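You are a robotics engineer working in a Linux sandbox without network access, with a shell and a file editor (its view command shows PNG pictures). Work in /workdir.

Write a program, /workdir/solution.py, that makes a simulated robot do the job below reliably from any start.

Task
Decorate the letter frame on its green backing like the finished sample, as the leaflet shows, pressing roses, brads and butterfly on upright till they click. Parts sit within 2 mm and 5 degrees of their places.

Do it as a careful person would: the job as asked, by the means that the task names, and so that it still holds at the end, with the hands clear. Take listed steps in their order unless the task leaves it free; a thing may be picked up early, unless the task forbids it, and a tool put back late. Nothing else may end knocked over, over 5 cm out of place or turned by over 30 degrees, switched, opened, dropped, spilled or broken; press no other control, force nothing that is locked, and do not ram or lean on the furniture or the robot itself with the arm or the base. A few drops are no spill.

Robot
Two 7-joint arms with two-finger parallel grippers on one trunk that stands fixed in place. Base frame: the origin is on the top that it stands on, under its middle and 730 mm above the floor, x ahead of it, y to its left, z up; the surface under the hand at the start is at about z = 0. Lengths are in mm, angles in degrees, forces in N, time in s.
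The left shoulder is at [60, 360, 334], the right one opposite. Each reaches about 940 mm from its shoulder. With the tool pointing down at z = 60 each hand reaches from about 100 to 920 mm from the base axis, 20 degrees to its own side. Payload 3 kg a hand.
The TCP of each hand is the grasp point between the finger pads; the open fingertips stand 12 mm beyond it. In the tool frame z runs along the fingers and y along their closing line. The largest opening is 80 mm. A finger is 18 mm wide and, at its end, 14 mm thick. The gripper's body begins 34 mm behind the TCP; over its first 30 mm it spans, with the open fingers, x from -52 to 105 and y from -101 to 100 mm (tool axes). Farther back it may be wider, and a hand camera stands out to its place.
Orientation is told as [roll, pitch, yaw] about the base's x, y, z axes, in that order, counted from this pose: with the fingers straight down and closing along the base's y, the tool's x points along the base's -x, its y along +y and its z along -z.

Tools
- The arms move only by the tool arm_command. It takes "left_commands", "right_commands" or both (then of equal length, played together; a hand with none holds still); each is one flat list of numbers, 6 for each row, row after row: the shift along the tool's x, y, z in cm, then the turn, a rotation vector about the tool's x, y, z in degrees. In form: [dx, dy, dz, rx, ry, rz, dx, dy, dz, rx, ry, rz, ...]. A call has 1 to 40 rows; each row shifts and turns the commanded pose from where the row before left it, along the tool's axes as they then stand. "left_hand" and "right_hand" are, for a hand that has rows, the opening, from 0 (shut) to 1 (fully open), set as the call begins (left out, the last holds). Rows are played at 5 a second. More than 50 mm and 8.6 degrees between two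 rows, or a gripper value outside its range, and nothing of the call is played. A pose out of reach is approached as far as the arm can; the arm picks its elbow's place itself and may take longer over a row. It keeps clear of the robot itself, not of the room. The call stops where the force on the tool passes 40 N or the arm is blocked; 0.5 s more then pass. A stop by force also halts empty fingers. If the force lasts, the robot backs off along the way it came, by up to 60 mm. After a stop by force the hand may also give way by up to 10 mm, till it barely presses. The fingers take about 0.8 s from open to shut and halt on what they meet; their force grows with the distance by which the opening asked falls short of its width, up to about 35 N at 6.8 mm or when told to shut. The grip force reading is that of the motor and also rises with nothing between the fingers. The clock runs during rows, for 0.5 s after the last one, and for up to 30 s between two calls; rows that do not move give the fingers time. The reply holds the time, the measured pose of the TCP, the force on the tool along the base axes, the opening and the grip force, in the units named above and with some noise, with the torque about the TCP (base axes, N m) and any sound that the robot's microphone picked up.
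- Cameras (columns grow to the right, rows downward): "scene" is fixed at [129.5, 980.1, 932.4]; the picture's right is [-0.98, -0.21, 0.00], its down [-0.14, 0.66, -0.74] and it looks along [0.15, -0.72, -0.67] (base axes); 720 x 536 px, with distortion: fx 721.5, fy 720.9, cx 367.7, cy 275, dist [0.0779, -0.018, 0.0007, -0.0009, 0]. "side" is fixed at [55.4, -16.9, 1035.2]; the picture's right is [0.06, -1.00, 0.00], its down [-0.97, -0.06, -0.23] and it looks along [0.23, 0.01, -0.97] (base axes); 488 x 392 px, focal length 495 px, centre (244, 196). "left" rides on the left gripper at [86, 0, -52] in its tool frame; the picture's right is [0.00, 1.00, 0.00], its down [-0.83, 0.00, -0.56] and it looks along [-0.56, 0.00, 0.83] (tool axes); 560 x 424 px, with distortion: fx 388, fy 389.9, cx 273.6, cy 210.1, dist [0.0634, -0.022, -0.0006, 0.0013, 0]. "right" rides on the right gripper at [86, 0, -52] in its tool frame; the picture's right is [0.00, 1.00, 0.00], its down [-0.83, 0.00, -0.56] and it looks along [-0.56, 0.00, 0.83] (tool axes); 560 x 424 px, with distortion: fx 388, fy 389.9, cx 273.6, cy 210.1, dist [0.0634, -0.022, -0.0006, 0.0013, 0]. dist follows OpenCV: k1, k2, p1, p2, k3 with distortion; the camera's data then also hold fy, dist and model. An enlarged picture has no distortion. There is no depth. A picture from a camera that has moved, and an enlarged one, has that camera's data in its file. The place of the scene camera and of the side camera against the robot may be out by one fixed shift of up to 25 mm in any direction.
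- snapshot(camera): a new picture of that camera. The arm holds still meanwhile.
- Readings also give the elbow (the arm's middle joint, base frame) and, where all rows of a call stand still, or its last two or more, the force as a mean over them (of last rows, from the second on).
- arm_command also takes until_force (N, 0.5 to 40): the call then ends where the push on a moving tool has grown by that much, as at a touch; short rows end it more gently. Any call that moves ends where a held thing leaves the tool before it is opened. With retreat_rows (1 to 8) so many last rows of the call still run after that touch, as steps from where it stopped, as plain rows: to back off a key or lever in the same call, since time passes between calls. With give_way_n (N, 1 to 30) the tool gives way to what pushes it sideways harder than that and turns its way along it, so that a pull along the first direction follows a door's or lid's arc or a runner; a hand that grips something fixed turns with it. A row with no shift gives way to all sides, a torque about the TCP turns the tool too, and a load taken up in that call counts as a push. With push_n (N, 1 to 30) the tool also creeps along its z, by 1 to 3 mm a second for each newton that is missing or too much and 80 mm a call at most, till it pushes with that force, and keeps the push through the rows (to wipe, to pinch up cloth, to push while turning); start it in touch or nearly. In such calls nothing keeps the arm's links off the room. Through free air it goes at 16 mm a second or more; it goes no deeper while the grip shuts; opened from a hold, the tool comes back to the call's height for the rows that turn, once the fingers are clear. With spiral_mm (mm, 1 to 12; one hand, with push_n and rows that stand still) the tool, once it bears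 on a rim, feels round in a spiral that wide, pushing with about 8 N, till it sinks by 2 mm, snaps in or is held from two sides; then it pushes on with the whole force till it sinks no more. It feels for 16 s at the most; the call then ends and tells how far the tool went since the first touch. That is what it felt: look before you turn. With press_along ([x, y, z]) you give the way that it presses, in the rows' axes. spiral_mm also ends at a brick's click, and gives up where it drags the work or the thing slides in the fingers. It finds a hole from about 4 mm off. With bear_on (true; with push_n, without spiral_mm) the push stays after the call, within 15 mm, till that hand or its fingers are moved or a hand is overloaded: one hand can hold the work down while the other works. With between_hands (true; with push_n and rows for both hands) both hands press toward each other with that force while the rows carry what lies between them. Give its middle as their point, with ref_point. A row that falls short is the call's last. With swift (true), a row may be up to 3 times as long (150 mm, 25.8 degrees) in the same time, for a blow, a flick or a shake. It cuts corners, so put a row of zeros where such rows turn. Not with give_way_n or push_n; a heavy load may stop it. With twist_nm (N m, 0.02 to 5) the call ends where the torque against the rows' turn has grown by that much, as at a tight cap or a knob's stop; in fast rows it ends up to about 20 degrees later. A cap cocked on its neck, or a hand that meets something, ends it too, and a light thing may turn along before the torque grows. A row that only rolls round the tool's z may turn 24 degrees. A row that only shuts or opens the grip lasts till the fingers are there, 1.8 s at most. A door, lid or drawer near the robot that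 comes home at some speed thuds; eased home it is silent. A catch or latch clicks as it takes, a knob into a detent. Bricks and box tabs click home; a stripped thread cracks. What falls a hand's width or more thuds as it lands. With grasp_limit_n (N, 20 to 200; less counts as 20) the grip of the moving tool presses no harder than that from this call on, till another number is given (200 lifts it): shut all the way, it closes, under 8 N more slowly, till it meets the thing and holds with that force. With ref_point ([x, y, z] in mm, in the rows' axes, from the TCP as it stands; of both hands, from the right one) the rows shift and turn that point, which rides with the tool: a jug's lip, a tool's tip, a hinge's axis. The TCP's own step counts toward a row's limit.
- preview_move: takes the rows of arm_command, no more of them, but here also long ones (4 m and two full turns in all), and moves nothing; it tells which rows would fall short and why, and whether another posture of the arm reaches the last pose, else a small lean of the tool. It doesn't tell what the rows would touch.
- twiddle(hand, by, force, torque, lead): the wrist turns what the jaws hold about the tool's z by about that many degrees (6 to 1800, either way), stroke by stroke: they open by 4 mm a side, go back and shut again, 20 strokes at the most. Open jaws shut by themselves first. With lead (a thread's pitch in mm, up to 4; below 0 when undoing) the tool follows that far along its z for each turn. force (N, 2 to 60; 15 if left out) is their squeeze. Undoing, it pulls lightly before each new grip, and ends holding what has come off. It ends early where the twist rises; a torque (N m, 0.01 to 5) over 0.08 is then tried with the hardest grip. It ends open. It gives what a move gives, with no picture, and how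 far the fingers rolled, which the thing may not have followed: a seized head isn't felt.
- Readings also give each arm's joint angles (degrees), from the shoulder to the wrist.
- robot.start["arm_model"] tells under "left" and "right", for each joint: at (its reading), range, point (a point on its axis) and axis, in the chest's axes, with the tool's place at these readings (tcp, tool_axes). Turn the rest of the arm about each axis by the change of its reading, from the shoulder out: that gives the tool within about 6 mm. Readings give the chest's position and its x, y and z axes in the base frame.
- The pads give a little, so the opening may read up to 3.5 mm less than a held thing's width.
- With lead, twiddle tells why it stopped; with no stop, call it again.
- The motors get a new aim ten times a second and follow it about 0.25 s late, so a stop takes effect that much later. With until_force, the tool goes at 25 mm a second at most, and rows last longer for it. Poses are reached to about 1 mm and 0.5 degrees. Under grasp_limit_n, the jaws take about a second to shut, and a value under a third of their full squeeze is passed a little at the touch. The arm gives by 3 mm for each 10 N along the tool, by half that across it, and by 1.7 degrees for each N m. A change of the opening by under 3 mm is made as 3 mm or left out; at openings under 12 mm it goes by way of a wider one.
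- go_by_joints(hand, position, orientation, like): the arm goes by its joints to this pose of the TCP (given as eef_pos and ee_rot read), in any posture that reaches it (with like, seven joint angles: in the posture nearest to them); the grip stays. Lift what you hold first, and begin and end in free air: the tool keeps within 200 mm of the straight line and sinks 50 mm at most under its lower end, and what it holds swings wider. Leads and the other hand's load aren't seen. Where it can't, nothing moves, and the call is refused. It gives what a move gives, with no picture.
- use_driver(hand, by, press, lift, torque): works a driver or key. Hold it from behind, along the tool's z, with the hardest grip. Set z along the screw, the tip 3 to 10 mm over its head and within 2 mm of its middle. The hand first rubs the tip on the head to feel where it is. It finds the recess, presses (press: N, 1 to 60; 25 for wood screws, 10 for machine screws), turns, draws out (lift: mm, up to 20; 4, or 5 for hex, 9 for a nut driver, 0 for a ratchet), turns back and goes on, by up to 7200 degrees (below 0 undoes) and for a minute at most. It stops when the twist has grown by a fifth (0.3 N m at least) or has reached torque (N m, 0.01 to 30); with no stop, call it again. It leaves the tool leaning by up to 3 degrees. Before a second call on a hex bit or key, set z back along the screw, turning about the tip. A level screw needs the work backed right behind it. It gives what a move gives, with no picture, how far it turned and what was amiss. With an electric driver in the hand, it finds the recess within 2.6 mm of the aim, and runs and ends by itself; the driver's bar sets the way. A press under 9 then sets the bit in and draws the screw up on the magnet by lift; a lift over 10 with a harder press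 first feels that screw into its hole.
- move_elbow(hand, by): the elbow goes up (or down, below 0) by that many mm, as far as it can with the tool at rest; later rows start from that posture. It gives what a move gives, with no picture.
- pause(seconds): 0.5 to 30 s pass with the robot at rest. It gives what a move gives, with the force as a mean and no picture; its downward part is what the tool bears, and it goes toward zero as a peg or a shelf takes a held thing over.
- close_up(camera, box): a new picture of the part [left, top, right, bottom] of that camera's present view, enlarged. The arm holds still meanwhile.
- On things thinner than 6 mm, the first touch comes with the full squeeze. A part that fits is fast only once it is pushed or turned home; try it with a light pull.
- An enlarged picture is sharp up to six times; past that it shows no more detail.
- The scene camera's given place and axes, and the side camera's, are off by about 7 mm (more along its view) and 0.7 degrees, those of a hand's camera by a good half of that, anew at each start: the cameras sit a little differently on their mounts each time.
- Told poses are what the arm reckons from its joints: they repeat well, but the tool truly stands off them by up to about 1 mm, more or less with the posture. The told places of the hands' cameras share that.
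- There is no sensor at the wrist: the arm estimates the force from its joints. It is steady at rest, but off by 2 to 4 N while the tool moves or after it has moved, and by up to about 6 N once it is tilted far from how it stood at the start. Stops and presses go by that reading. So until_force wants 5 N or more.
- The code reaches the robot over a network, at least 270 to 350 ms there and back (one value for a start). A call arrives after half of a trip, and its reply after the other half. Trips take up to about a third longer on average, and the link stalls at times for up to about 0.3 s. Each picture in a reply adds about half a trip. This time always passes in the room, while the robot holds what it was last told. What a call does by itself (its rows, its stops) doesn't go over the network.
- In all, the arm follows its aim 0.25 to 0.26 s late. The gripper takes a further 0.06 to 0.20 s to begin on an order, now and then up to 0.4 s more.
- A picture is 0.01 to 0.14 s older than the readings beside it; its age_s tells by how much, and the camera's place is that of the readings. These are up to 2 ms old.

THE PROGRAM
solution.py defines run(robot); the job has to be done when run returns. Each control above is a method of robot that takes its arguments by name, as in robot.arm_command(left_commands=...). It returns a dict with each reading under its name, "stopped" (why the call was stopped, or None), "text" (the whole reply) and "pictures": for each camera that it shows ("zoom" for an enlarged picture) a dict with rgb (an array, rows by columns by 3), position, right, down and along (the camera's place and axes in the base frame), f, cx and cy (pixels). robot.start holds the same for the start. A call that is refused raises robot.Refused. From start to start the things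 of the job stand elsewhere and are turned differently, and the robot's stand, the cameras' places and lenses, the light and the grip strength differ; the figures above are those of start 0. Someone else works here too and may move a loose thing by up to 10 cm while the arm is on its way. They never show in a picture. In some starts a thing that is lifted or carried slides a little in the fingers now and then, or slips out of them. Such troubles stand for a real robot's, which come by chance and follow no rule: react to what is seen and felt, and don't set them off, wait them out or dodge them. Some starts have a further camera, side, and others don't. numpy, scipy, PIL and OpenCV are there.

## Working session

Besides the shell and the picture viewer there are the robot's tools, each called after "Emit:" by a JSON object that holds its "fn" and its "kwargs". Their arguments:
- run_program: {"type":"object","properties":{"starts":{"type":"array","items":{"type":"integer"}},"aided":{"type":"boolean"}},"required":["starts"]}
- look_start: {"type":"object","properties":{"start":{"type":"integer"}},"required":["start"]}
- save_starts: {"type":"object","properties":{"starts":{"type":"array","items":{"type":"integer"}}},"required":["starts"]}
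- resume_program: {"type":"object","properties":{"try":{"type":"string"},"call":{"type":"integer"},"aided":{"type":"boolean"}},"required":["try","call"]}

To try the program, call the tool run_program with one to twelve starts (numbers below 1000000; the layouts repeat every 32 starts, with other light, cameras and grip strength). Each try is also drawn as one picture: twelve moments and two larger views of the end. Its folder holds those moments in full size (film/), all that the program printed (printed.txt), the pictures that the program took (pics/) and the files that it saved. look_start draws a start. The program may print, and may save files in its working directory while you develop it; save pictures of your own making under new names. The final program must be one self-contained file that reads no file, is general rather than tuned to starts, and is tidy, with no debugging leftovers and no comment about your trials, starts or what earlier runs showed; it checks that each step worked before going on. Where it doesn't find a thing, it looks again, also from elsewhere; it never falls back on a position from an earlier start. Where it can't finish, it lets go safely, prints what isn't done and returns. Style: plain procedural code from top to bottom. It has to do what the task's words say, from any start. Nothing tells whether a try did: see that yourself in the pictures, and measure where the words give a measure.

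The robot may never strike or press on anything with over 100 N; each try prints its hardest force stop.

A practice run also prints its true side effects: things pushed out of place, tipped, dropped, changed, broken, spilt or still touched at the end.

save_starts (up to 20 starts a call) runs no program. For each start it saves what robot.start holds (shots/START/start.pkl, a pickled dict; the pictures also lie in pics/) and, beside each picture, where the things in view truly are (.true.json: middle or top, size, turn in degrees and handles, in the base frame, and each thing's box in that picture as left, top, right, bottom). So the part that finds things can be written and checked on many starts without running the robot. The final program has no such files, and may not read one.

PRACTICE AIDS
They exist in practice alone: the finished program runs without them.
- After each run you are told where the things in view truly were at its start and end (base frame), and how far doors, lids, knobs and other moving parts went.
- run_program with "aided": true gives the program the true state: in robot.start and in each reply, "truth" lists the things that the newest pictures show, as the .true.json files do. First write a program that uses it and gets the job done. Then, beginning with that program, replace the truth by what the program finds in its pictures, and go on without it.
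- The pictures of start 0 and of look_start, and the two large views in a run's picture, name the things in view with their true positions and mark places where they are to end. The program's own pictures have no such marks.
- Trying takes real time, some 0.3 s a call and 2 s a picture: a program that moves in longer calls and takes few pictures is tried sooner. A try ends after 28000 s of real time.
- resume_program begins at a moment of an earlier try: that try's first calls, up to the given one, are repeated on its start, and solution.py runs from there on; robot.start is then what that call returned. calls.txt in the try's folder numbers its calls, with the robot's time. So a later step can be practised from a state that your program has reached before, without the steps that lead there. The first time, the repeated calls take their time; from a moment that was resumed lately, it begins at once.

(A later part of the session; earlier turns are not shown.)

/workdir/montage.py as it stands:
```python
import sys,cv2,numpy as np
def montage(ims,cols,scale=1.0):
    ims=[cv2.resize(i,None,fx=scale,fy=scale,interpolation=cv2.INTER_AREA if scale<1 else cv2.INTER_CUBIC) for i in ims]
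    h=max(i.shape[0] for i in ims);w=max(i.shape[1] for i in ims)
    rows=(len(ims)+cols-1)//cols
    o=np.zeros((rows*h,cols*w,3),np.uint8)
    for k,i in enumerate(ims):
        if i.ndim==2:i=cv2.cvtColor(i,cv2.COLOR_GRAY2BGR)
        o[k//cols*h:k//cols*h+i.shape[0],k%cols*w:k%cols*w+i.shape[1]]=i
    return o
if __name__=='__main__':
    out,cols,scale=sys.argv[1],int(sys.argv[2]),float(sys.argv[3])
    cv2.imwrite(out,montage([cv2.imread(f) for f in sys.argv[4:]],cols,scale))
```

```bash
cd /workdir; cat src/60_planning* src/70_handling*
```

```text
# ---------------------------------------------------------------- choosing a grip

HOVER, STATION = 45.0, 130.0
LEANS = (0, 25, 45, 54, -11, -22)


def way_out(R):
    """The direction in which open fingers leave a part: upward, within the plane of their pads."""
    return R @ unit((UP @ R - [0, 0, 1]) * [1, 0, 1])


def station(p, R):
    """The tool's place from which the camera looks down on a grip."""
    return p + STATION * way_out(R) - 15 * R[:, 0]


def hand_boxes(width, opening):
    """Boxes, in the tool's axes and to one side, that cover a finger between shut and open, and the gripper's body."""
    near, far = width / 2, opening / 2
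    return np.array([[(-9, near, -10), (9, far + 14, 12)], [(-10, near + 8, -22), (10, far + 22, -6)],
                     [(-10, near + 13, -40), (10, far + 29, -16)], [(-24, 0, -110), (24, 101, -34)],
                     [(-52, 0, -75), (-24, 17, -44.5)], [(66, 0, -75), (106, 21, -33)]])


def ground_gap(job, p, R, width, opening):
    """How far the hand's lowest corner stays over whatever surface lies under it."""
    boxes = hand_boxes(width, opening)
    corners = np.array([(x, side * y, z) for low, high in boxes for x in (low[0], high[0])
                        for y in np.linspace(low[1], high[1], 3) for z in (high[2],) for side in (1, -1)]) @ R.T + p
    return (corners[:, 2] - level_at(job, corners, 1.0)).min()


def obstacles(job, but):
    """Points on all parts but one, and on the frame's pegs."""
    parts = [part for part in job.loose + seated_parts(job)[1:] if part is not but]
    points = [np.r_[SHAPES[part.kind].cloud[::2], SHAPES[part.kind].top[::2, :3]] @ part.R.T + part.p for part in parts]
    frame = job.seats[0].part
    return np.concatenate(points + [np.array(FRAME_PEGS) @ frame.R.T + frame.p if frame else np.zeros((0, 3))])


def part_gap(points, p, R, width, opening):
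    """How near the hand comes to these points, at a grip and on its way there."""
    points = points[(points[:, 2] > p[2] - 20) & (norm(points[:, :2] - p[:2], axis=1) < 130)]
    q = (points - p - np.array([0, 12, 24])[:, None, None] * way_out(R)) @ R
    q[..., 1] = abs(q[..., 1])
    return min(box_distance(q, low, high).min(initial=20.0) for low, high in hand_boxes(width, opening))


def crowding(gap):
    return 10 * max(1 - gap / 5, 0) ** 2 + 25 * (gap < 0.7)


def levelled(R):
    return twist(unit(np.cross(R[:, 2], UP)) * tilt_of(R)) @ R


def grips_on(part):
    """Every way to grip a part where it lies: the tool's pose, the width, how far it may be raised, and whether it is square."""
    spec, tilt = KINDS[part.kind], tilt_of(part.R)
    for u, v, angle, width, drawback in spec.grips:
        for flip, lean in ((flip, lean) for flip in (-90, 90) for lean in LEANS):
            if spec.waist and tilt > 13:
                R = tool_axes(heading(part.R[:, 2]) + angle + flip, lean)
                across = spec.shape.cloud @ part.R.T @ R[:, 1] if angle != 90 else np.array([-width, width]) / 2
                middle = part.p + spec.waist * part.R[:, 2]
                middle += R[:, 1] * ((across.min() + across.max()) / 2 - (middle - part.p) @ R[:, 1])
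                yield SimpleNamespace(p=middle - R @ (-3, 0, 8), R=R, width=np.ptp(across), spare=3.0, square=False, cost=2.0 * (angle != 90))
                continue
            for axes in [part.R, levelled(part.R)] if tilt > 13 else [part.R]:
                R = axes @ tool_axes(angle + flip, lean)
                p = part.p + part.R @ (u, v, spec.tips[0]) - R @ (-9 * np.clip(lean / 35, -1, 1), 0, FINGERTIP)
                yield SimpleNamespace(p=p, R=R, width=width, spare=spec.tips[1] - spec.tips[0],
                                      square=lean == 0 and tilt <= 13 and not drawback, cost=drawback + 3.0 * (axes is not part.R))


def held_as(part, p, R):
    """A part's pose in the axes of a tool at this pose."""
    return (part.p - p) @ R, R.T @ part.R


def tool_for(hold, p, R):
    """The tool's pose that brings a part, held like this, to a pose."""
    return p - R @ hold[1].T @ hold[0], R @ hold[1].T


def seat_pose(job, seat):
    base = job.backing if seat.base == "backing" else job.seats[0].part
    return base.p + base.R @ seat.place, base.R


def righting(axis):
    """The lean that stands a held part up best, given its axis in the tool's axes, and the tilt that remains."""
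    lean = np.clip(wrap(np.degrees(np.arctan2(axis[0], -axis[2])) - 15) + 15, -22, 52)
    return lean, np.degrees(np.arccos(np.clip(tool_axes(0, lean)[2] @ axis, -1, 1)))


def reach_cost(job, hand, p, R, width, near=REST):
    """How hard it is for an arm to work at a pose and at its station; and the posture for the station."""
    J, cost = best_posture(job, hand, p, R, near, -40, 0.3, width + 9)
    if cost > 100:
        return np.inf, None
    J, above = best_posture(job, hand, station(p, R), R, J, 0, 6, width + 9)
    return cost + above / 2, J


def alike(plan, hand, grip, degrees):
    return plan.hand == hand and np.trace(grip.R @ plan.R.T) > 1 + 2 * np.cos(np.radians(degrees))


def best_plan(job, part, seat, liked=None):
    """The best hand and grip to take a part straight to its seat, or else to a free spot where it will lie better."""
    points, goal = obstacles(job, part), seat_pose(job, seat)
    grips = []
    for grip in grips_on(part):
        places = [grip.p + shift * grip.R[:, 0] for shift in ((0, 4, -4) if grip.square and KINDS[part.kind].waist else (0,))]
        lifts = [max(0.8 - ground_gap(job, p, grip.R, grip.width, grip.width + 9), 0) for p in places]
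        lift, index = min(lifts), np.argmin(lifts)
        grip.p = places[index] + lift * UP
        grip.cost += (index > 0) + lift / 2 + 20 * max(lift - grip.spare, 0)
        if grip.cost < 60:
            grip.cost += crowding(part_gap(points, grip.p, grip.R, grip.width, grip.width + 9))
            grips.append(grip)
    plans = []
    for grip in grips:
        hold = held_as(part, grip.p, grip.R)
        for hand in job.calibrated:
            failures = sum(alike(failed, hand, grip, 12) and norm(failed.p - grip.p) < 12 for failed in job.failures)
            cost = grip.cost + (hand != job.hand) + 10 * failures - 4 * bool(liked and alike(liked, hand, grip, 25))
            plans.append(SimpleNamespace(**{**vars(grip), "cost": cost + 18 + 6 * seat.detours + righting(hold[1][:, 2])[1] / 3}, hand=hand, turns=None))
            for spin in range(0, 360, KINDS[part.kind].period if part.kind == "collar" else 30 if part.kind == "pearl" else 360):
                if grip.square:
                    p, R = tool_for(hold, goal[0], goal[1] @ turn(2, spin))
                    plans.append(SimpleNamespace(**{**vars(grip), "cost": cost}, hand=hand, turns=turn(2, spin), goal=(p, R)))
    best = SimpleNamespace(cost=160.0)
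    for plan in sorted(plans, key=lambda plan: plan.cost):
        if plan.turns is not None and plan.cost < best.cost:
            plan.cost += crowding(part_gap(points, *plan.goal, plan.width, plan.width + 5))
        if plan.turns is not None and plan.cost < best.cost:
            plan.cost += reach_cost(job, plan.hand, *plan.goal, plan.width)[0]
        if plan.cost < best.cost:
            cost, plan.posture = reach_cost(job, plan.hand, plan.p, plan.R, plan.width)
            plan.cost += cost
            best = min(best, plan, key=lambda plan: plan.cost)
    if best.cost >= 160:
        raise Setback(f"there is no way to grip the {part.kind}")
    return best


def free_spot(job, hand, part, hold, width):
    """The tool's pose for laying a held part down, as upright as may be, where both hands get at it well."""
    shape, lean = SHAPES[part.kind], righting(hold[1][:, 2])[0]
    points = obstacles(job, part)
    spots = np.array([(u, v, -8) for u in range(-330, 331, 15) for v in range(-150, 121, 15)]) @ job.backing.R.T + job.backing.p
    rim = spots[:, None] + np.c_[circle(min(shape.radius, 110) + 22, count=16), np.zeros(16)]
    uneven = (level_at(job, rim) != 6).mean(1) + (level_at(job, spots) != 6)
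    room = np.min([norm(spots - other.p, axis=1) - SHAPES[other.kind].radius for other in job.loose if other is not part]
                  + [np.full(len(spots), 200.0)], 0) - shape.radius
    from_feet = np.min([column_distance(side, spots) for side in HANDS] + [room_distance(job, spots) + 40], 0)
    costs = 60 * uneven + np.maximum(50 - room, 0) / 2 + np.maximum(130 - from_feet, 0) / 8 + norm(spots - middle_of(part), axis=1) / 200
    choices = []
    for index in np.argsort(costs)[:12:2]:
        for yaw in range(0, 360, 30):
            R = tool_axes(yaw, lean)
            p = resting(shape, R @ hold[1], spots[index]) - R @ hold[0]
            p = p + UP * max(1.0 - ground_gap(job, p, R, width, width + 9), 0.3)
            cost, J = reach_cost(job, hand, p, R, width, joints_now(job, hand))
            choices.append((cost + costs[index] + crowding(part_gap(points, p, R, width, width + 9)), p, R, J))
    cost, p, R, J = min(choices, key=lambda choice: choice[0])
    if J is None:
        raise Setback("there is no free spot within reach")
    return p, R, J
# ---------------------------------------------------------------- picking up and laying down

TOUCH = 8.0
GRIP_FORCE = 25.0
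COLLAR_SQUEEZE = 5.0
FIRM_HOLD = [3, 3, 6, 1.5, 1.5, 0.01]
LOOSE_HOLD = [0.7, 0.7, 0.7, 0.05, 0.05, 0.01]


def look_at(job, hand, part):
    """An enlarged picture of a part, in which the others count as hidden unless they lie lower on the work."""
    others = [other for other in job.loose if other is not part] + [
        other for other in seated_parts(job)[1:] if other is not part and other.p[2] > part.p[2] - 4]
    return without(photograph(job, hand, middle_of(part), 2.4 * SHAPES[part.kind].radius + 30), others, 1.0)


def recognise(job, part, view):
    """Finds a part anew near its known place, in a picture from above."""
    point = grounded(job, middle_of(part))
    seen = spot_frame(view) if part.kind == "frame" else identify(view, [part.kind], point, 8)
    unmoved = guess_near(view, part.kind, part.p, part.R)
    if unmoved.share > 0.5 and unmoved.merit > (seen.merit if seen else 13):
        seen = unmoved
    if part.kind != "frame" and (not seen or seen.share < 0.6 or seen.off > 0.18):
        seen = max([guess for guess in (seen, identify(view, SMALL_KINDS, point, 8)) if guess], key=merit_of, default=None)
    if not seen or seen.kind != part.kind:
        lose(job, part, part.p)
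        if seen:
            note_part(job, seen)
        raise Setback(f"the {part.kind} is not where it was seen")
    part.p, part.R = seen.p, seen.R


def settle(job, views, part):
    """Takes a part to lie flat where it nearly does so, wholly on the mat or wholly on the table."""
    shape = SHAPES[part.kind]
    points = shape.cloud @ part.R.T + part.p
    levels = np.r_[level_at(job, points, 2), level_at(job, points, -2)]
    if np.ptp(levels) == 0 and levels[0] < 10 and tilt_of(part.R) < (13 if KINDS[part.kind].waist else 6):
        R = levelled(part.R)
        p = resting(shape, R, np.r_[middle_of(part)[:2], levels[0]])
        part.p, part.R, _ = refine(views, shape, p, R, [0, 0, 1.2, 50, 50, 0], (1, 0.6, 0.6, 0.4, 0.3, 0.3))


def rise(job, hand):
    """Takes a hand that is low down back up to where it can swing freely."""
    p, R = pose(job, hand)
    legs = []
    if p[2] < 62:
        p = p + 25 * (UP if job.held else way_out(R))
        legs.append((p, R, 60))
    if p[2] < 125:
        legs.append((p + way_out(R) * (145 - p[2]) / way_out(R)[2] - 15 * R[:, 0], R, 150))
        slide(job, hand, legs, 1)


def approach(job, part, seat):
    """Brings a hand over a part, measures how it lies, and gives the plan for gripping it."""
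    plan = best_plan(job, part, seat)
    for _ in range(4):
        hand, job.trying = plan.hand, plan
        go_to(job, hand, station(plan.p, plan.R), plan.R, plan.posture)
        views = [look_at(job, hand, part)]
        recognise(job, part, views[0])
        plan = best_plan(job, part, seat, plan)
        if alike(job.trying, plan.hand, plan, 25):
            move(job, hand, plan.p + HOVER * way_out(plan.R), plan.R, opening=plan.width + 9)
            views.append(look_at(job, hand, part))
            measure(views, part)
            if min(appraise(view, part.kind, part.p, part.R).share for view in views) < 0.3:
                lose(job, part, part.p)
                raise Setback(f"the {part.kind} does not show as it should")
            settle(job, views, part)
            plan, job.trying = best_plan(job, part, seat, plan), plan
            if alike(job.trying, plan.hand, plan, 25):
                return plan
            rise(job, hand)
    raise Setback(f"there is no settled way to grip the {part.kind}")


def follow_hand(job):
    """Keeps the pose of the held part up to date."""
    p, R = pose(job, job.hand)
    job.held.p, job.held.R = p + R @ job.held.hold[0], R @ job.held.hold[1]


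def load_balls(part):
    """Balls, in the tool's axes, that cover a held part."""
    shape = SHAPES[part.kind]
    cells = np.unique(np.rint(np.r_[shape.cloud, shape.top[:, :3]][:, :2] / 24), axis=0) * 24
    centres = np.c_[cells, np.full(len(cells), shape.middle[2])] @ part.hold[1].T + part.hold[0]
    return np.c_[np.full(len(cells), 7), centres, np.full(len(cells), 16)]


def sense_hold(job, firmness, share_before=0.0):
    """Looks at the part in the fingers and learns how it sits there; gives how far it has shifted and tipped.

    If it has moved or shows worse than before, it is looked for as having slid down or swung between the pads.
    """
    part, shape = job.held, SHAPES[job.held.kind]
    follow_hand(job)
    view = photograph(job, job.hand, middle_of(part), 2.2 * shape.radius + 20)
    tcp, axes = view.tool

    def fit(firmness, drop=0, pitch=0):
        swung = twist(pitch * axes[:, 1])
        p, R, share = refine([view], shape, tcp + swung @ (part.p - tcp) - drop * UP, swung @ part.R, firmness)
        return SimpleNamespace(p=p, R=R, share=share, shift=norm(p + R @ shape.middle - middle_of(part)))

    best = fit(firmness)
    if best.share < max(share_before - 0.12, 0.4) or share_before and best.shift > 1:
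        best = max([best] + [fit(LOOSE_HOLD, drop, pitch) for drop in (0, 3, 6) for pitch in (0, -14, 14)], key=lambda fit: fit.share)
    tipped = tilt_of(part.R.T @ best.R)
    if best.share > 0.3:
        part.p, part.R = best.p, best.R
    part.hold, part.share = held_as(part, tcp, axes), best.share
    return best.shift, tipped


def pick_up(job, part, plan):
    """Grips a part as planned, learns how it sits in the fingers, and lifts it."""
    hand, job.trying = plan.hand, plan
    legs = [(plan.p + HOVER * way_out(plan.R), plan.R, 25), (plan.p + 6 * way_out(plan.R), plan.R, 25), (plan.p, plan.R, 15)]
    touched = slide(job, hand, legs, opening=plan.width + 9, until_force=TOUCH)
    if norm(pose(job, hand)[0] - plan.p) > 3:
        raise Setback(f"the fingers did not get down to the {part.kind}")
    if touched:
        slide(job, hand, [(pose(job, hand)[0] + 0.8 * UP, plan.R, 25)])
    if part.kind == "collar":
        play(job, hand, [STILL] * 3, plan.width - COLLAR_SQUEEZE)
    else:
        play(job, hand, [STILL] * 7, 0, grasp_limit_n=GRIP_FORCE)
    part.grip = opening_now(job, hand)
    part.width = part.grip + (COLLAR_SQUEEZE if part.kind == "collar" else 1.2)
    if part.width < 7.5 or job.now[hand + "_finger_force"] < 1 or plan.square and abs(part.width - plan.width) > 4.5:
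        raise Setback(f"the fingers did not close on the {part.kind} as they should")
    p, R = pose(job, hand)
    part.p = part.p + R[:, 1] * ((p - plan.p) @ R[:, 1])
    job.held, part.hold = part, held_as(part, p, R)
    sense_hold(job, FIRM_HOLD if plan.square else LOOSE_HOLD)
    job.load[hand], job.trying = load_balls(part), None
    rise(job, hand)


def release(job):
    """Opens the fingers a little and draws them away from the part."""
    hand, part = job.hand, job.held
    follow_hand(job)
    job.held, job.load[hand] = None, NO_LOAD
    play(job, hand, [STILL] * 3, max(part.width + 5, opening_now(job, hand) + 5))
    draw_back(job, hand)


def draw_back(job, hand):
    """Draws the fingers straight out from a part, up to about the height of hovering."""
    p, R = pose(job, hand)
    slide(job, hand, [(p + 24 * way_out(R), R, 40), (p + (HOVER + 5) * way_out(R), R, 130)], 1)
    job.aim[hand] = pose(job, hand)


def lay_down(job):
    """Lays the held part on a free spot of the mat, as upright as the grip allows."""
    hand, part = job.hand, job.held
    play(job, hand, [STILL])
    sense_hold(job, LOOSE_HOLD, part.share)
    p, R, posture = free_spot(job, hand, part, part.hold, part.width)
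    go_to(job, hand, station(p, R), R, posture)
    move(job, hand, p + HOVER * UP, R)
    slide(job, hand, [(p + 10 * UP, R, 25), (p, R, 12)], until_force=TOUCH)
    release(job)
    rise(job, hand)
```

```bash
cd /workdir; cat src/80_seating* src/90_run* dev_head.py
```

```text
# ---------------------------------------------------------------- setting parts on their pegs

PRESS_FORCE = 28.0


def look_past_load(job):
    follow_hand(job)
    return without(photograph(job, job.hand), [job.held], 3.0)


def misplacement(job, seat, part):
    """How far a part is from its seat: sideways, in height at its worst point, and in turn."""
    p, R = seat_pose(job, seat)
    cloud = SHAPES[part.kind].cloud
    heights = (cloud @ part.R.T + part.p - p)[:, 2] - cloud[:, 2]
    return norm((middle_of(part) - p)[:2]), abs(heights).max(), abs(wrap(heading(R.T @ part.R[:, 0]), KINDS[part.kind].period))


def in_place(job, seat, part):
    aside, height, turned = misplacement(job, seat, part)
    return aside < 2.2 and height < 3.2 and turned < 4.2


def lower_onto_pegs(job, seat, p, R):
    """Lowers the held part onto its pegs, feels for them if it stands on top, and presses it home if it is to click."""
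    hand, clicks = job.hand, KINDS[seat.kind].clicks
    slide(job, hand, [(p + (seat.rise + 4) * UP, R, 25), (p - 0.8 * UP, R, 10)], until_force=TOUCH)
    if pose(job, hand)[0][2] - p[2] > 3.3 and seat.kind != "collar":
        play(job, hand, [STILL] * 10, push_n=PRESS_FORCE if clicks else 9, spiral_mm=3.5)
    elif clicks and not job.clicked:
        play(job, hand, [STILL] * 15, push_n=PRESS_FORCE)


def inspect(job, hand, part):
    """Measures a part that was just let go, from close by and from above; gives the two pictures."""
    views = [look_at(job, hand, part)]
    rise(job, hand)
    views.append(look_at(job, hand, part))
    part.share = measure(views, part)
    return views


def mount(job, seat, turns):
    """Carries the held part to its seat, sets it on its pegs and looks how it sits."""
    hand, part = job.hand, job.held

    def goal():
        p, R = seat_pose(job, seat)
        return tool_for(part.hold, p, R @ turns)

    p, R = goal()
    posture = reach_cost(job, hand, p, R, part.width, joints_now(job, hand))[1]
    if posture is None:
        raise Setback(f"the seat of the {part.kind} is out of reach with this grip")
    go_to(job, hand, station(p, R), R, posture)
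    views = [look_past_load(job)]
    locate_work(job, views, 3)
    p, R = goal()
    move(job, hand, p + HOVER * UP, R)
    views.append(look_past_load(job))
    if not locate_work(job, views, 1.5) and part.kind != "frame":
        job.work_in_doubt = True
        raise Setback("the frame does not show where it should be")
    share = part.share
    shift, tipped = sense_hold(job, FIRM_HOLD, share)
    if shift > 3.5 or tipped > 7 or part.share < max(share - 0.25, 0.3):
        raise Setback(f"the {part.kind} has slid in the fingers")
    lower_onto_pegs(job, seat, *goal())
    release(job)
    views = inspect(job, hand, part)
    if part.kind == "frame":
        p, R, share = fit_board(job, job.backing, [without(view, [part]) for view in views], 1.5)
        if share > 0.5:
            job.backing.p, job.backing.R = p, R


def press_with_fingertips(job, part):
    """Presses a part that sits on its peg from above with the shut fingers, and looks how it then sits."""
    hand, R = job.hand, tool_axes(heading(-pose(job, job.hand)[1][:, 0]))
    p = part.p + (SHAPES[part.kind].cloud[:, 2].max() + FINGERTIP) * UP
    move(job, hand, p + 30 * UP, R, opening=0)
    slide(job, hand, [(p + 5 * UP, R, 25), (p - 6 * UP, R, 10)], until_force=TOUCH)
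    play(job, hand, [STILL] * 20, push_n=30)
    draw_back(job, hand)
    play(job, hand, [STILL] * 3, 50)
    inspect(job, hand, part)
# ---------------------------------------------------------------- the job

def new_job(robot):
    """All that the program knows and learns."""
    pictures = robot.start["pictures"]
    job = SimpleNamespace(
        robot=robot, now=robot.start, random=np.random.default_rng(0), hand="left", held=None, trying=None,
        fixed_cameras=[pictures[name]["position"] for name in ("scene", "side") if name in pictures],
        backing=SimpleNamespace(kind="backing", p=np.array([350.0, 110, 14]), R=turn(2, -90)),
        seats=[SimpleNamespace(kind=kind, base=base, place=np.array(place, float), rise=rise, part=None, detours=0, flaw=None)
               for kind, base, place, rise in DESIGN],
        loose=[], failures=[], calibrated=[], lost_at=None, clicked=False, work_in_doubt=False,
        load={hand: NO_LOAD for hand in HANDS}, fix={hand: np.zeros(6) for hand in HANDS},
        cast={hand: np.zeros(2) for hand in HANDS}, bias={hand: np.zeros(3) for hand in HANDS})
    job.aim = {hand: pose(job, hand) for hand in HANDS}
    return job


def attempt(step, *arguments, tries=2):
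    """Runs a step until it comes off, a few times at most; tells whether it did."""
    for _ in range(tries):
        try:
            step(*arguments)
            return True
        except Setback as trouble:
            print(f"Setback: {trouble}")
    return False


def free_hand(job):
    """Gets the working hand clear, and lays down what it still holds."""
    if not job.held and opening_now(job, job.hand) < 70:
        play(job, job.hand, [STILL] * 3, opening_now(job, job.hand) + 8)
    rise(job, job.hand)
    if job.held:
        lay_down(job)


def set_down_here(job):
    """Lowers the held part straight down till it touches, and lets go."""
    p, R = pose(job, job.hand)
    slide(job, job.hand, [(p - min(p[2] - 12, 190) * UP, R, 25)], until_force=TOUCH)
    release(job)
    rise(job, job.hand)


def recover(job):
    """After a setback: remembers the grip that failed, frees the hand, and finds the work again if need be."""
    if job.trying:
        job.failures.append(job.trying)
        job.trying = None
    if not attempt(free_hand, job, tries=3) and job.held:
        attempt(set_down_here, job, tries=1)
    if job.work_in_doubt:
        job.work_in_doubt = not attempt(find_work, job)


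def advance(job, seat, part):
    """Takes a loose part to its seat, or to a free spot where it will lie better; tells whether it now sits."""
    clicks = KINDS[seat.kind].clicks
    plan = approach(job, part, seat)
    if not in_place(job, seat, part) and not (job.clicked and misplacement(job, seat, part)[0] < 4):
        pick_up(job, part, plan)
        if plan.turns is None:
            seat.detours += 1
            lay_down(job)
            return False
        mount(job, seat, plan.turns)
    if clicks and not job.clicked and in_place(job, seat, part):
        press_with_fingertips(job, part)
    if not (clicks and job.clicked or part.share > 0.3 and in_place(job, seat, part)):
        raise Setback(f"the {part.kind} does not sit on its pegs")
    if clicks and not job.clicked:
        seat.flaw = "gave no click"
    elif misplacement(job, seat, part)[2] > 5:
        seat.flaw = "seems to sit turned"
    return True


def fill(job, seat):
    """Gets a part onto one seat, looking for it and trying anew as needed."""
    job.clicked = False
    for _ in range(12):
        part = loose_part(job, seat.kind)
        if not part:
            return
        try:
            if advance(job, seat, part):
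                forget(job, part)
                seat.part, job.trying = part, None
                rise(job, job.hand)
                return
        except Setback as trouble:
            print(f"Setback: {trouble}")
            recover(job)


def can_take_part(job, seat):
    """Whether all that lies under a seat is there."""
    collars = [other for other in job.seats if other.kind == "collar" and norm(other.place + 8 * UP - seat.place) < 1]
    return seat is job.seats[0] or all(other.part for other in job.seats[:1] + collars)


def check_unfastened(job):
    """Looks whether the swirls and the letter, which only rest on their pegs, are still in place."""
    hand = stand_to_see(job, job.calibrated, job.backing.p, NEARER)[0]
    locate_work(job, [photograph(job, hand)], 3)
    for seat in job.seats[1:4]:
        if seat.part:
            view = look_at(job, hand, seat.part)
            p, R, share = refine([view], SHAPES[seat.kind], seat.part.p, seat.part.R, [0, 0, 3, 3, 3, 0])
            if share < 0.45 or not in_place(job, seat, SimpleNamespace(kind=seat.kind, p=p, R=R)):
                job.loose.append(seat.part)
                seat.part = None


def run(robot):
    job = new_job(robot)
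    if attempt(find_backing, job):
        for hand in HANDS:
            if attempt(calibrate_hand, job, hand):
                sweep(job, hand)
    if job.calibrated:
        for seat in job.seats:
            if can_take_part(job, seat):
                fill(job, seat)
        if job.seats[0].part and attempt(check_unfastened, job):
            for seat in job.seats[1:4]:
                if not seat.part:
                    fill(job, seat)
    for hand in HANDS:
        attempt(park, job, hand)
    flaws = [f"the {seat.kind} at {seat.place[:2].tolist()} {seat.flaw if seat.part else 'is missing'}"
             for seat in job.seats if seat.flaw or not seat.part]
    print("Not done: " + "; ".join(flaws) if flaws else "All parts are in place.")
import pickle,time,os,builtins,traceback
LOG=open('log.txt','a'); VF=open('views.pkl','ab'); TILES=[]; DEV=SimpleNamespace(n=0,job=None,t0=time.time())
np.set_printoptions(suppress=True,linewidth=200,precision=2)
def print(*a,**k): builtins.print(*a,**k,file=LOG,flush=True)
def r1(a,n=1): return str(np.round(np.asarray(a,float),n).tolist()).replace(' ','')
class Spy:
    def __init__(s,r): s.r=r; s.start=r.start; s.n=0; s.Refused=r.Refused
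    def __getattr__(s,k):
        def f(**a):
            s.n+=1
            try: r=getattr(s.r,k)(**a)
            except s.Refused as e: print('REFUSED',k,e,{q:v for q,v in a.items() if 'commands' not in q}); raise
            if k in('snapshot','close_up','preview_move'): return r
            h=a.get('hand') or ('left' if 'left_commands' in a else 'right')
            extra=[l for l in r['text'].split('\n') if not l.startswith(('t:','left_','right_','chest','left joints allow','right joints allow'))]
            opts={k:round(v,2) if isinstance(v,float) else v for k,v in a.items() if k not in('hand','position','orientation','like') and 'commands' not in k}
            print(f"  [{s.n}] t{r.get('t')} {k[:3]} {h[0]} {r.get(h+'_eef_pos')} {r.get(h+'_ee_rot')} F{r.get(h+'_wrist_force')} o{r.get(h+'_opening')}/{r.get(h+'_finger_force')}".replace(', ',','),r1(r.get(h+'_joint angles'),0).replace('.0','') if k[0]=='g' else '',opts or '',*extra,'STOP' if r['stopped'] else '')
            return r
        return f
def hook(name,after=None,before=None):
    f=globals()[name]
    def g(*a,**k):
        b=before(*a,**k) if before else None
        r=f(*a,**k)
        if after: after(r,b,*a,**k)
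        return r
    globals()[name]=g
def tile(v,kind,p,R,text,size=200):
    px,n,d=expected_edges(v,SHAPES[kind],p,R); c=(px.min(0)+px.max(0))/2; k=size/(np.ptp(px,axis=0).max()*1.3+6)
    if kind in('frame','backing'): c,k=np.array([280,210]),size/560
    im=cv2.warpAffine(np.ascontiguousarray(v.rgb[...,::-1]),np.array([[k,0,size/2-c[0]*k],[0,k,size/2-c[1]*k]]),(size,size),flags=cv2.INTER_CUBIC)
    im=np.uint8(np.clip(255*(im/max(np.percentile(im,98),1))**.85,0,255))
    for q,r in zip((px-c)*k+size/2,d): cv2.circle(im,tuple(np.round(np.clip(q,-999,999)*8).astype(int).tolist()),4,(255,255,0) if r else (255,0,0),-1,cv2.LINE_AA,3)
    cv2.putText(im,f'{v.n} {text}',(2,12),0,.42,(0,0,0),3); cv2.putText(im,f'{v.n} {text}',(2,12),0,.42,(255,255,255))
    os.makedirs('tiles',exist_ok=True); cv2.imwrite(f'tiles/{v.n:03d}_{text.split()[0]}.png',im)
def desc(p): return f'{p.kind} {r1(p.p)} yaw {heading(p.R[:,0]):.1f} tilt {tilt_of(p.R):.1f}'
def a_job(job,b,robot): job.robot=Spy(robot); DEV.job=job
def a_photo(v,b,job,hand,*a):
    DEV.n+=1; v.n=DEV.n; DEV.view=v
    pickle.dump(dict({k:x for k,x in vars(v).items() if k not in('tones','slopes','hidden','directions','rgb')},png=cv2.imencode('.png',v.rgb)[1],hand=hand,fix=job.fix[hand],call=job.robot.n,
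        parts=[(q.kind,q.p,q.R) for q in job.loose],seated=[(q.kind,q.p,q.R) for q in seated_parts(job)],backing=(job.backing.p,job.backing.R)),VF); VF.flush()
def a_ident(r,b,v,kinds,point,reach):
    print('ident',v.n,len(kinds),r1(point,0),r and f'{desc(r)} m{r.merit:.0f} s{r.share:.2f} o{r.off:.2f}')
    if r: tile(v,r.kind,r.p,r.R,'id '+r.kind)
def a_measure(r,b,views,part):
    print('measure',[v.n for v in views],desc(part),f's{r:.2f} moved',r1(part.p-b[0],2),r1(twist_of(part.R@b[1].T)))
    for v in views: tile(v,part.kind,part.p,part.R,'ms '+part.kind)
def a_settle(r,b,job,views,part):
    if part.p is not b[0]: print('settle',desc(part))
def a_hold(r,b,job,*a):
    h=job.held.hold; m=SHAPES[job.held.kind].middle
    print('hold',DEV.view.n,job.held.kind,'shift',r1(h[0]+h[1]@m-b[0]-b[1]@m,2),'turn',r1(twist_of(h[1]@b[1].T)),f's{job.held.share:.2f}','at',r1(h[0]),'axis',r1(h[1][:,2],3)); tile(DEV.view,job.held.kind,job.held.p,job.held.R,'hold')
def a_board(r,b,job,q,views,*a):
    print('base',[v.n for v in views],q.kind,r1(r[0],2),round(heading(r[1][:,0]),2),'moved',r1(r[0]-q.p,2),f's{r[2]:.2f}'); tile(views[-1],q.kind,r[0],r[1],'base')
def a_plan(p,b,job,part,seat,*a): print('plan',part.kind,p.hand,r1(p.p),'yaw',round(heading(-p.R[:,0])),'lean',round(np.degrees(np.arctan2(p.R[2,0],-p.R[2,2]))),'w',round(p.width,1),'cost',round(p.cost,1),'direct' if p.turns is not None else 'STAGE')
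def a_fill(r,b,job,seat):
    e=''
    if seat.part:
        p,R=seat_pose(job,seat); q=seat.part; e=f"{r1((q.p-p)@R,2)} yaw {wrap(heading(R.T@q.R[:,0]),KINDS[q.kind].period):.1f} tilt {tilt_of(q.R):.1f} {r1(misplacement(job,seat,q))} s{q.share:.2f} {seat.flaw or ''}"
    print('SEAT',seat.kind,r1(seat.place,0),'t',job.now['t'],'real',round(time.time()-DEV.t0),'cpu',round(time.process_time()),'call',job.robot.n,'OK' if seat.part else 'MISSING',e)
hook('new_job',a_job); hook('photograph',a_photo); hook('identify',a_ident)
hook('measure',a_measure,lambda v,p:(p.p,p.R)); hook('settle',a_settle,lambda j,v,p:(p.p,p.R)); hook('sense_hold',a_hold,lambda job,*a:job.held.hold)
hook('fit_board',a_board); hook('best_plan',a_plan); hook('fill',a_fill)
hook('lower_onto_pegs',None,lambda job,seat,p,R:print('goal',r1(p-job.bias[job.hand])))
hook('calibrate_hand',lambda r,b,job,h:print('CAL',h,job.fix[h],job.bias[h],job.cast[h],job.backing.p))
hook('sweep',lambda r,b,job,h:print('LOOSE',len(job.loose),[(p.kind,r1(p.p,0),round(tilt_of(p.R)),round(p.merit)) for p in job.loose]))
_run=run
def run(robot):
    try: _run(robot)
    except BaseException: print(traceback.format_exc()); builtins.print(traceback.format_exc()[-600:])
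def a_recover(job):
    DEV.setbacks=getattr(DEV,'setbacks',0)+1
    if DEV.setbacks>DEV.most or job.now['t']>DEV.longest: raise KeyboardInterrupt('too many setbacks')
DEV.most=10; DEV.longest=1500
hook('recover',None,a_recover)
```

```bash
cd /workdir; cat mock.py; cat build.py; cat vw.py
```

```text
# offline smoke test: kinematic fake robot with crude pictures.  python3 mock.py layout seed trouble
import sys,os,json,time,types
import t7
from t7 import *
class Refused(Exception): pass
def colour(t,g): return tuple(float(np.clip(v,0,255)) for v in (g*np.exp(t[0]),g,g*np.exp(t[1])))
GREY={'frame':130,'letter':70,'butterfly':60,'collar':140,'pearl':200,'brass brad':130,'steel brad':150,'teal rose':80,'pink rose':120,'cream rose':180}
class Fake:
    Refused=Refused
    def __init__(s,layout,seed,trouble):
        np.random.seed(seed); s.rng=np.random.default_rng(seed); s.trouble=trouble
        s.w=mkjob(layout); s.things=s.w.loose; s.t=0
        s.things.append(SimpleNamespace(kind='pearl',p=np.array([300.,s.w.backing.p[1]+135,6]),R=np.eye(3)))
        s.J={h:np.array([5.,-5,0,125,0,55,5]) for h in HANDS}; s.o={h:80. for h in HANDS}; s.held=None; s.force=0
        s.pose={h:tuple(a[0,7] for a in link_frames(h,s.J[h])) for h in HANDS}
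        s.start=s.reply(); s.start['pictures']={h:dict(f=388.,cx=273.6,cy=210.1) for h in HANDS}; s.start['pictures']['scene']=dict(position=np.array([130,980,930.]))
    def reply(s,stop=None,text=''):
        r=dict(t=round(s.t,1),stopped=stop,text=text+(stop or ''))
        for h in HANDS:
            p,R=s.pose[h]; r.update({h+'_eef_pos':p.round(2).tolist(),h+'_ee_rot':Rotation.from_matrix(R@DOWN).as_euler('xyz',degrees=True).round(2).tolist(),h+'_opening':round(s.o[h],1),h+'_finger_force':s.force if s.held else 0,h+'_joint angles':s.J[h].tolist(),h+'_wrist_force':[0,0,0]})
        return r
    def set(s,h,p,R,like=None):
        J=postures(h,p,R,3)
        if len(J): s.J[h]=J[np.argmin(norm(J-(s.J[h] if like is None else like),axis=1))]
        s.pose[h]=(p,R)
        if s.held and s.held[0]==h: t=s.held[1]; t.p,t.R=p+R@t.hold[0],R@t.hold[1]
    def support(s,t):
        q=backing_axes(s.w,t.p); fr=[u for u in s.things if u.kind=='frame'][0]; z=float(level_at(s.w,t.p[None])[0])
        if t is not fr and t.kind!='letter' and norm(fr.p-s.w.backing.p)<5 and within(q,164,204) and not within(q,76,112,0,4): z=22
        for u in s.things:
            if u is not t and u.kind=='collar' and norm(u.p[:2]-t.p[:2])<5: z=u.p[2]+8
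        return z
    def fall(s,t):
        tl=tilt_of(t.R); m=middle_of(t)
        if tl<45 or not KINDS[t.kind].waist: t.R=levelled(t.R)
        t.p=resting(SHAPES[t.kind],t.R,np.r_[m[:2],s.support(t)]); s.held=None
    def mishap(s,h):
        if s.held and s.held[0]==h and s.pose[h][0][2]>70:
            t=s.held[1]; x=s.rng.uniform()
            if x<.03*s.trouble: print('  MOCK drop',t.kind); s.fall(t); s.o[h]=s.want; return 'stopped in row 1: the held thing left the tool'
            if x<.08*s.trouble: print('  MOCK slide',t.kind); t.hold=(t.hold[0]+[0,0,s.rng.uniform(1,5)],turn(1,s.rng.uniform(-9,9))@t.hold[1]); s.set(h,*s.pose[h])
    def go_by_joints(s,hand,position,orientation,like):
        if s.rng.uniform()<.02*s.trouble: raise Refused('no way')
        s.t+=2.3; s.set(hand,np.array(position),Rotation.from_euler('xyz',orientation,degrees=True).as_matrix()@DOWN,np.array(like))
        if not s.held and s.rng.uniform()<.03*s.trouble:
            t=min(s.things,key=lambda t:norm(t.p-position)); p=t.p+np.r_[s.rng.uniform(-60,60,2),0]
            if not on_work(s.w,t.p) and not within(backing_axes(s.w,p),260,300) and 200<p[0]<470 and t.kind!='frame' and all(norm(u.p-p)>SHAPES[u.kind].radius+SHAPES[t.kind].radius for u in s.things if u is not t): print('  MOCK moved',t.kind); t.p=p; s.fall(t)
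        return s.reply(s.mishap(hand))
    def arm_command(s,**a):
        h='left' if 'left_commands' in a else 'right'; rows=np.reshape(a[h+'_commands'],(-1,6)); assert len(rows)<=40; s.t+=.2*len(rows)+.9; text=''
        assert (norm(rows[:,:3],axis=1)<=5).all() and (norm(rows[:,3:],axis=1)<=8.6).all()
        if h+'_hand' in a:
            o=a[h+'_hand']*80; p,R=s.pose[h]
            if s.held and o>s.o[h]+2: s.fall(s.held[1])
            elif o<s.o[h]:
                for t in s.things:
                    sh=SHAPES[t.kind]; q=(np.r_[sh.cloud,sh.top[:,:3]]@t.R.T+t.p-p)@R; q=q[(abs(q[:,0])<9)&(q[:,2]<12)&(abs(q[:,1])<s.o[h]/2+1)]
                    if len(q) and np.ptp(q[:,1])>o:
                        t.p=t.p-R[:,1]*(q[:,1].min()+q[:,1].max())/2; t.hold=held_as(t,p,R); s.held=(h,t); s.want=o; s.force=4 if o else 20
                        o=o+1.2 if o else {'teal rose':22.4,'pink rose':30.8,'cream rose':35.2}.get(t.kind,np.ptp(q[:,1])-1.2); break
            s.o[h]=o
        if 'push_n' in a and s.rng.uniform()>.25*s.trouble: text='heard: snap\n'
        for r in rows:
            p,R=s.pose[h]; s.set(h,p+R@r[:3]*10,R@twist(r[3:]))
            if s.held and 'until_force' in a:
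                t=s.held[1]; d=s.support(t)-(SHAPES[t.kind].cloud@t.R[2]).min()-t.p[2]
                if d>.5: s.set(h,s.pose[h][0]+d*UP,s.pose[h][1]); return s.reply('stopped by touch')
        return s.reply(s.mishap(h),text)
    def close_up(s,camera,box):
        s.t+=.5; p,R=s.pose[camera]; A=CAMERA_AXES@R.T; k=560/(box[2]-box[0]); assert box[0]>=0 and box[1]>=0 and box[2]<=560 and box[3]<=424
        v=SimpleNamespace(position=p+R@CAMERA_PLACE,axes=A,f=388*k,centre=(np.array([273.6,210.1])-box[:2])*k)
        q=backing_axes(s.w,on_level(v,PIXELS,6)); im=np.zeros((420,560,3),np.float32); im[:]=(190,175,150); im[within(q,720,320,0,-20)]=(150,60,85)
        q=backing_axes(s.w,on_level(v,PIXELS,14)); im[within(q,179.7,219.7)]=(130,150,60); im[within(q,84,120,0,4)]=colour(ORANGE_TINT,125); im=np.uint8(im)
        for t in sorted(s.things,key=lambda t:(t.kind!='frame',t.p[2]//5,-norm(t.p-v.position))):
            sh=SHAPES[t.kind]; pts=sh.cloud@t.R.T+t.p
            if ((pts-v.position)@A[2]).min()<3: continue
            g=GREY.get(t.kind,80); paint(im,sh,project(v,pts),colour(KINDS[t.kind].tint,g)); f=unit(v.position-t.p)@t.R[:,2]
            L=carried(sh.top if f>.3 else sh.under if f<-.15 else sh.top[:0],t.p,t.R)
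            for a,b in zip(project(v,L[:,:3]-.6*L[:,3:]),project(v,L[:,:3]+.6*L[:,3:])): cv2.line(im,np.int32(a*16).tolist(),np.int32(b*16).tolist(),colour(KINDS[t.kind].tint,g*.6),1,cv2.LINE_AA,4)
        im=np.uint8(np.clip(cv2.GaussianBlur(im,(0,0),.7)+s.rng.normal(0,2,im.shape),0,255))
        return dict(pictures=dict(zoom=dict(rgb=im,f=v.f,cx=v.centre[0],cy=v.centre[1],right=A[0],down=A[1],along=A[2])))
if __name__=='__main__':
    cv2.setNumThreads(1)
    layout,seed,trouble=int(sys.argv[1]),int(sys.argv[2]),float(sys.argv[3]); r=Fake(layout,seed,trouble)
    src=open('/workdir/solution.py').read(); d=f'/tmp/mock{layout}'; os.system(f'rm -rf {d}'); os.makedirs(d); os.chdir(d)
    m={}; exec(compile(src,'/workdir/solution.py','exec'),m)
    m['calibrate']=lambda views,p,R:(np.zeros(6),(r.w.backing.p.copy(),r.w.backing.R),.9)
    if 'DEV' in m: m['DEV'].most=60; m['DEV'].longest=9000; print=m['print']
    m['run'](r)
import glob,sys
def source(skip=()):
    return '\n\n'.join(open(f).read().rstrip()+'\n' for f in sorted(glob.glob('/workdir/src/*.py')) if not any(k in f for k in skip))
def load():
    import types; m=types.ModuleType('sol'); exec(compile(source(),'sol','exec'),m.__dict__); return m
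if __name__=='__main__':
    s=source()
    for f in sys.argv[1:]: s+='\n\n'+open(f).read()
    open('/workdir/solution.py','w').write(s)
import build,pickle,cv2,glob,numpy as np,sys
from montage import montage
S=build.load(); globals().update({k:v for k,v in S.__dict__.items() if not k.startswith('__')})
np.set_printoptions(suppress=True,linewidth=170,precision=2)
_C={}
def rundir(r): return sorted(glob.glob(f'/workdir/runs/*{r}'))[-1]
def raws(r):
    if r not in _C:
        f=open(rundir(r)+'/views.pkl','rb'); L={}
        while True:
            try: d=pickle.load(f); L[d['n']]=d
            except EOFError: break
        _C[r]=L
    return _C[r]
def V(r,n):
    d=raws(r)[n]; A=CAMERA_AXES@d['tool'][1].T
    v=view_of(dict(rgb=cv2.imdecode(d['png'],1),f=d['f'],cx=d['centre'][0],cy=d['centre'][1],right=A[0],down=A[1],along=A[2]),d['fix'],d['cast'],d['tool'][0],d['opening']); v.n=n; v.hand=d['hand']; return v
def pic(v,parts=(),text=None):
    im=np.ascontiguousarray(v.rgb[...,::-1]).copy()
    for g in parts:
        px,n,d=expected_edges(v,SHAPES[g.kind],g.p,g.R)
        for q,r in zip(px,d): cv2.circle(im,tuple(np.round(np.clip(q,-999,999)*8).astype(int).tolist()),7,(255,255,0) if r else (255,0,0),-1,cv2.LINE_AA,3)
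    cv2.putText(im,str(v.n if text is None else text),(4,20),0,.7,(255,255,255),2); return im
def desc(p): return f'{p.kind} {p.p.round(1)} yaw {heading(p.R[:,0]):.1f} tilt {tilt_of(p.R):.1f}'+(f' m{p.merit:.0f} s{p.share:.2f} o{p.off:.2f}' if hasattr(p,'share') else '')
def P(kind,p,yaw=0,R=None): return SimpleNamespace(kind=kind,p=np.array(p,float),R=turn(2,yaw) if R is None else R)
if __name__=='__main__':
    r=sys.argv[1]; ns=[int(a) for a in sys.argv[2:]]
    cv2.imwrite('v/a.png',montage([pic(V(r,n)) for n in ns],min(3,len(ns)),1 if len(ns)<3 else .75))
```

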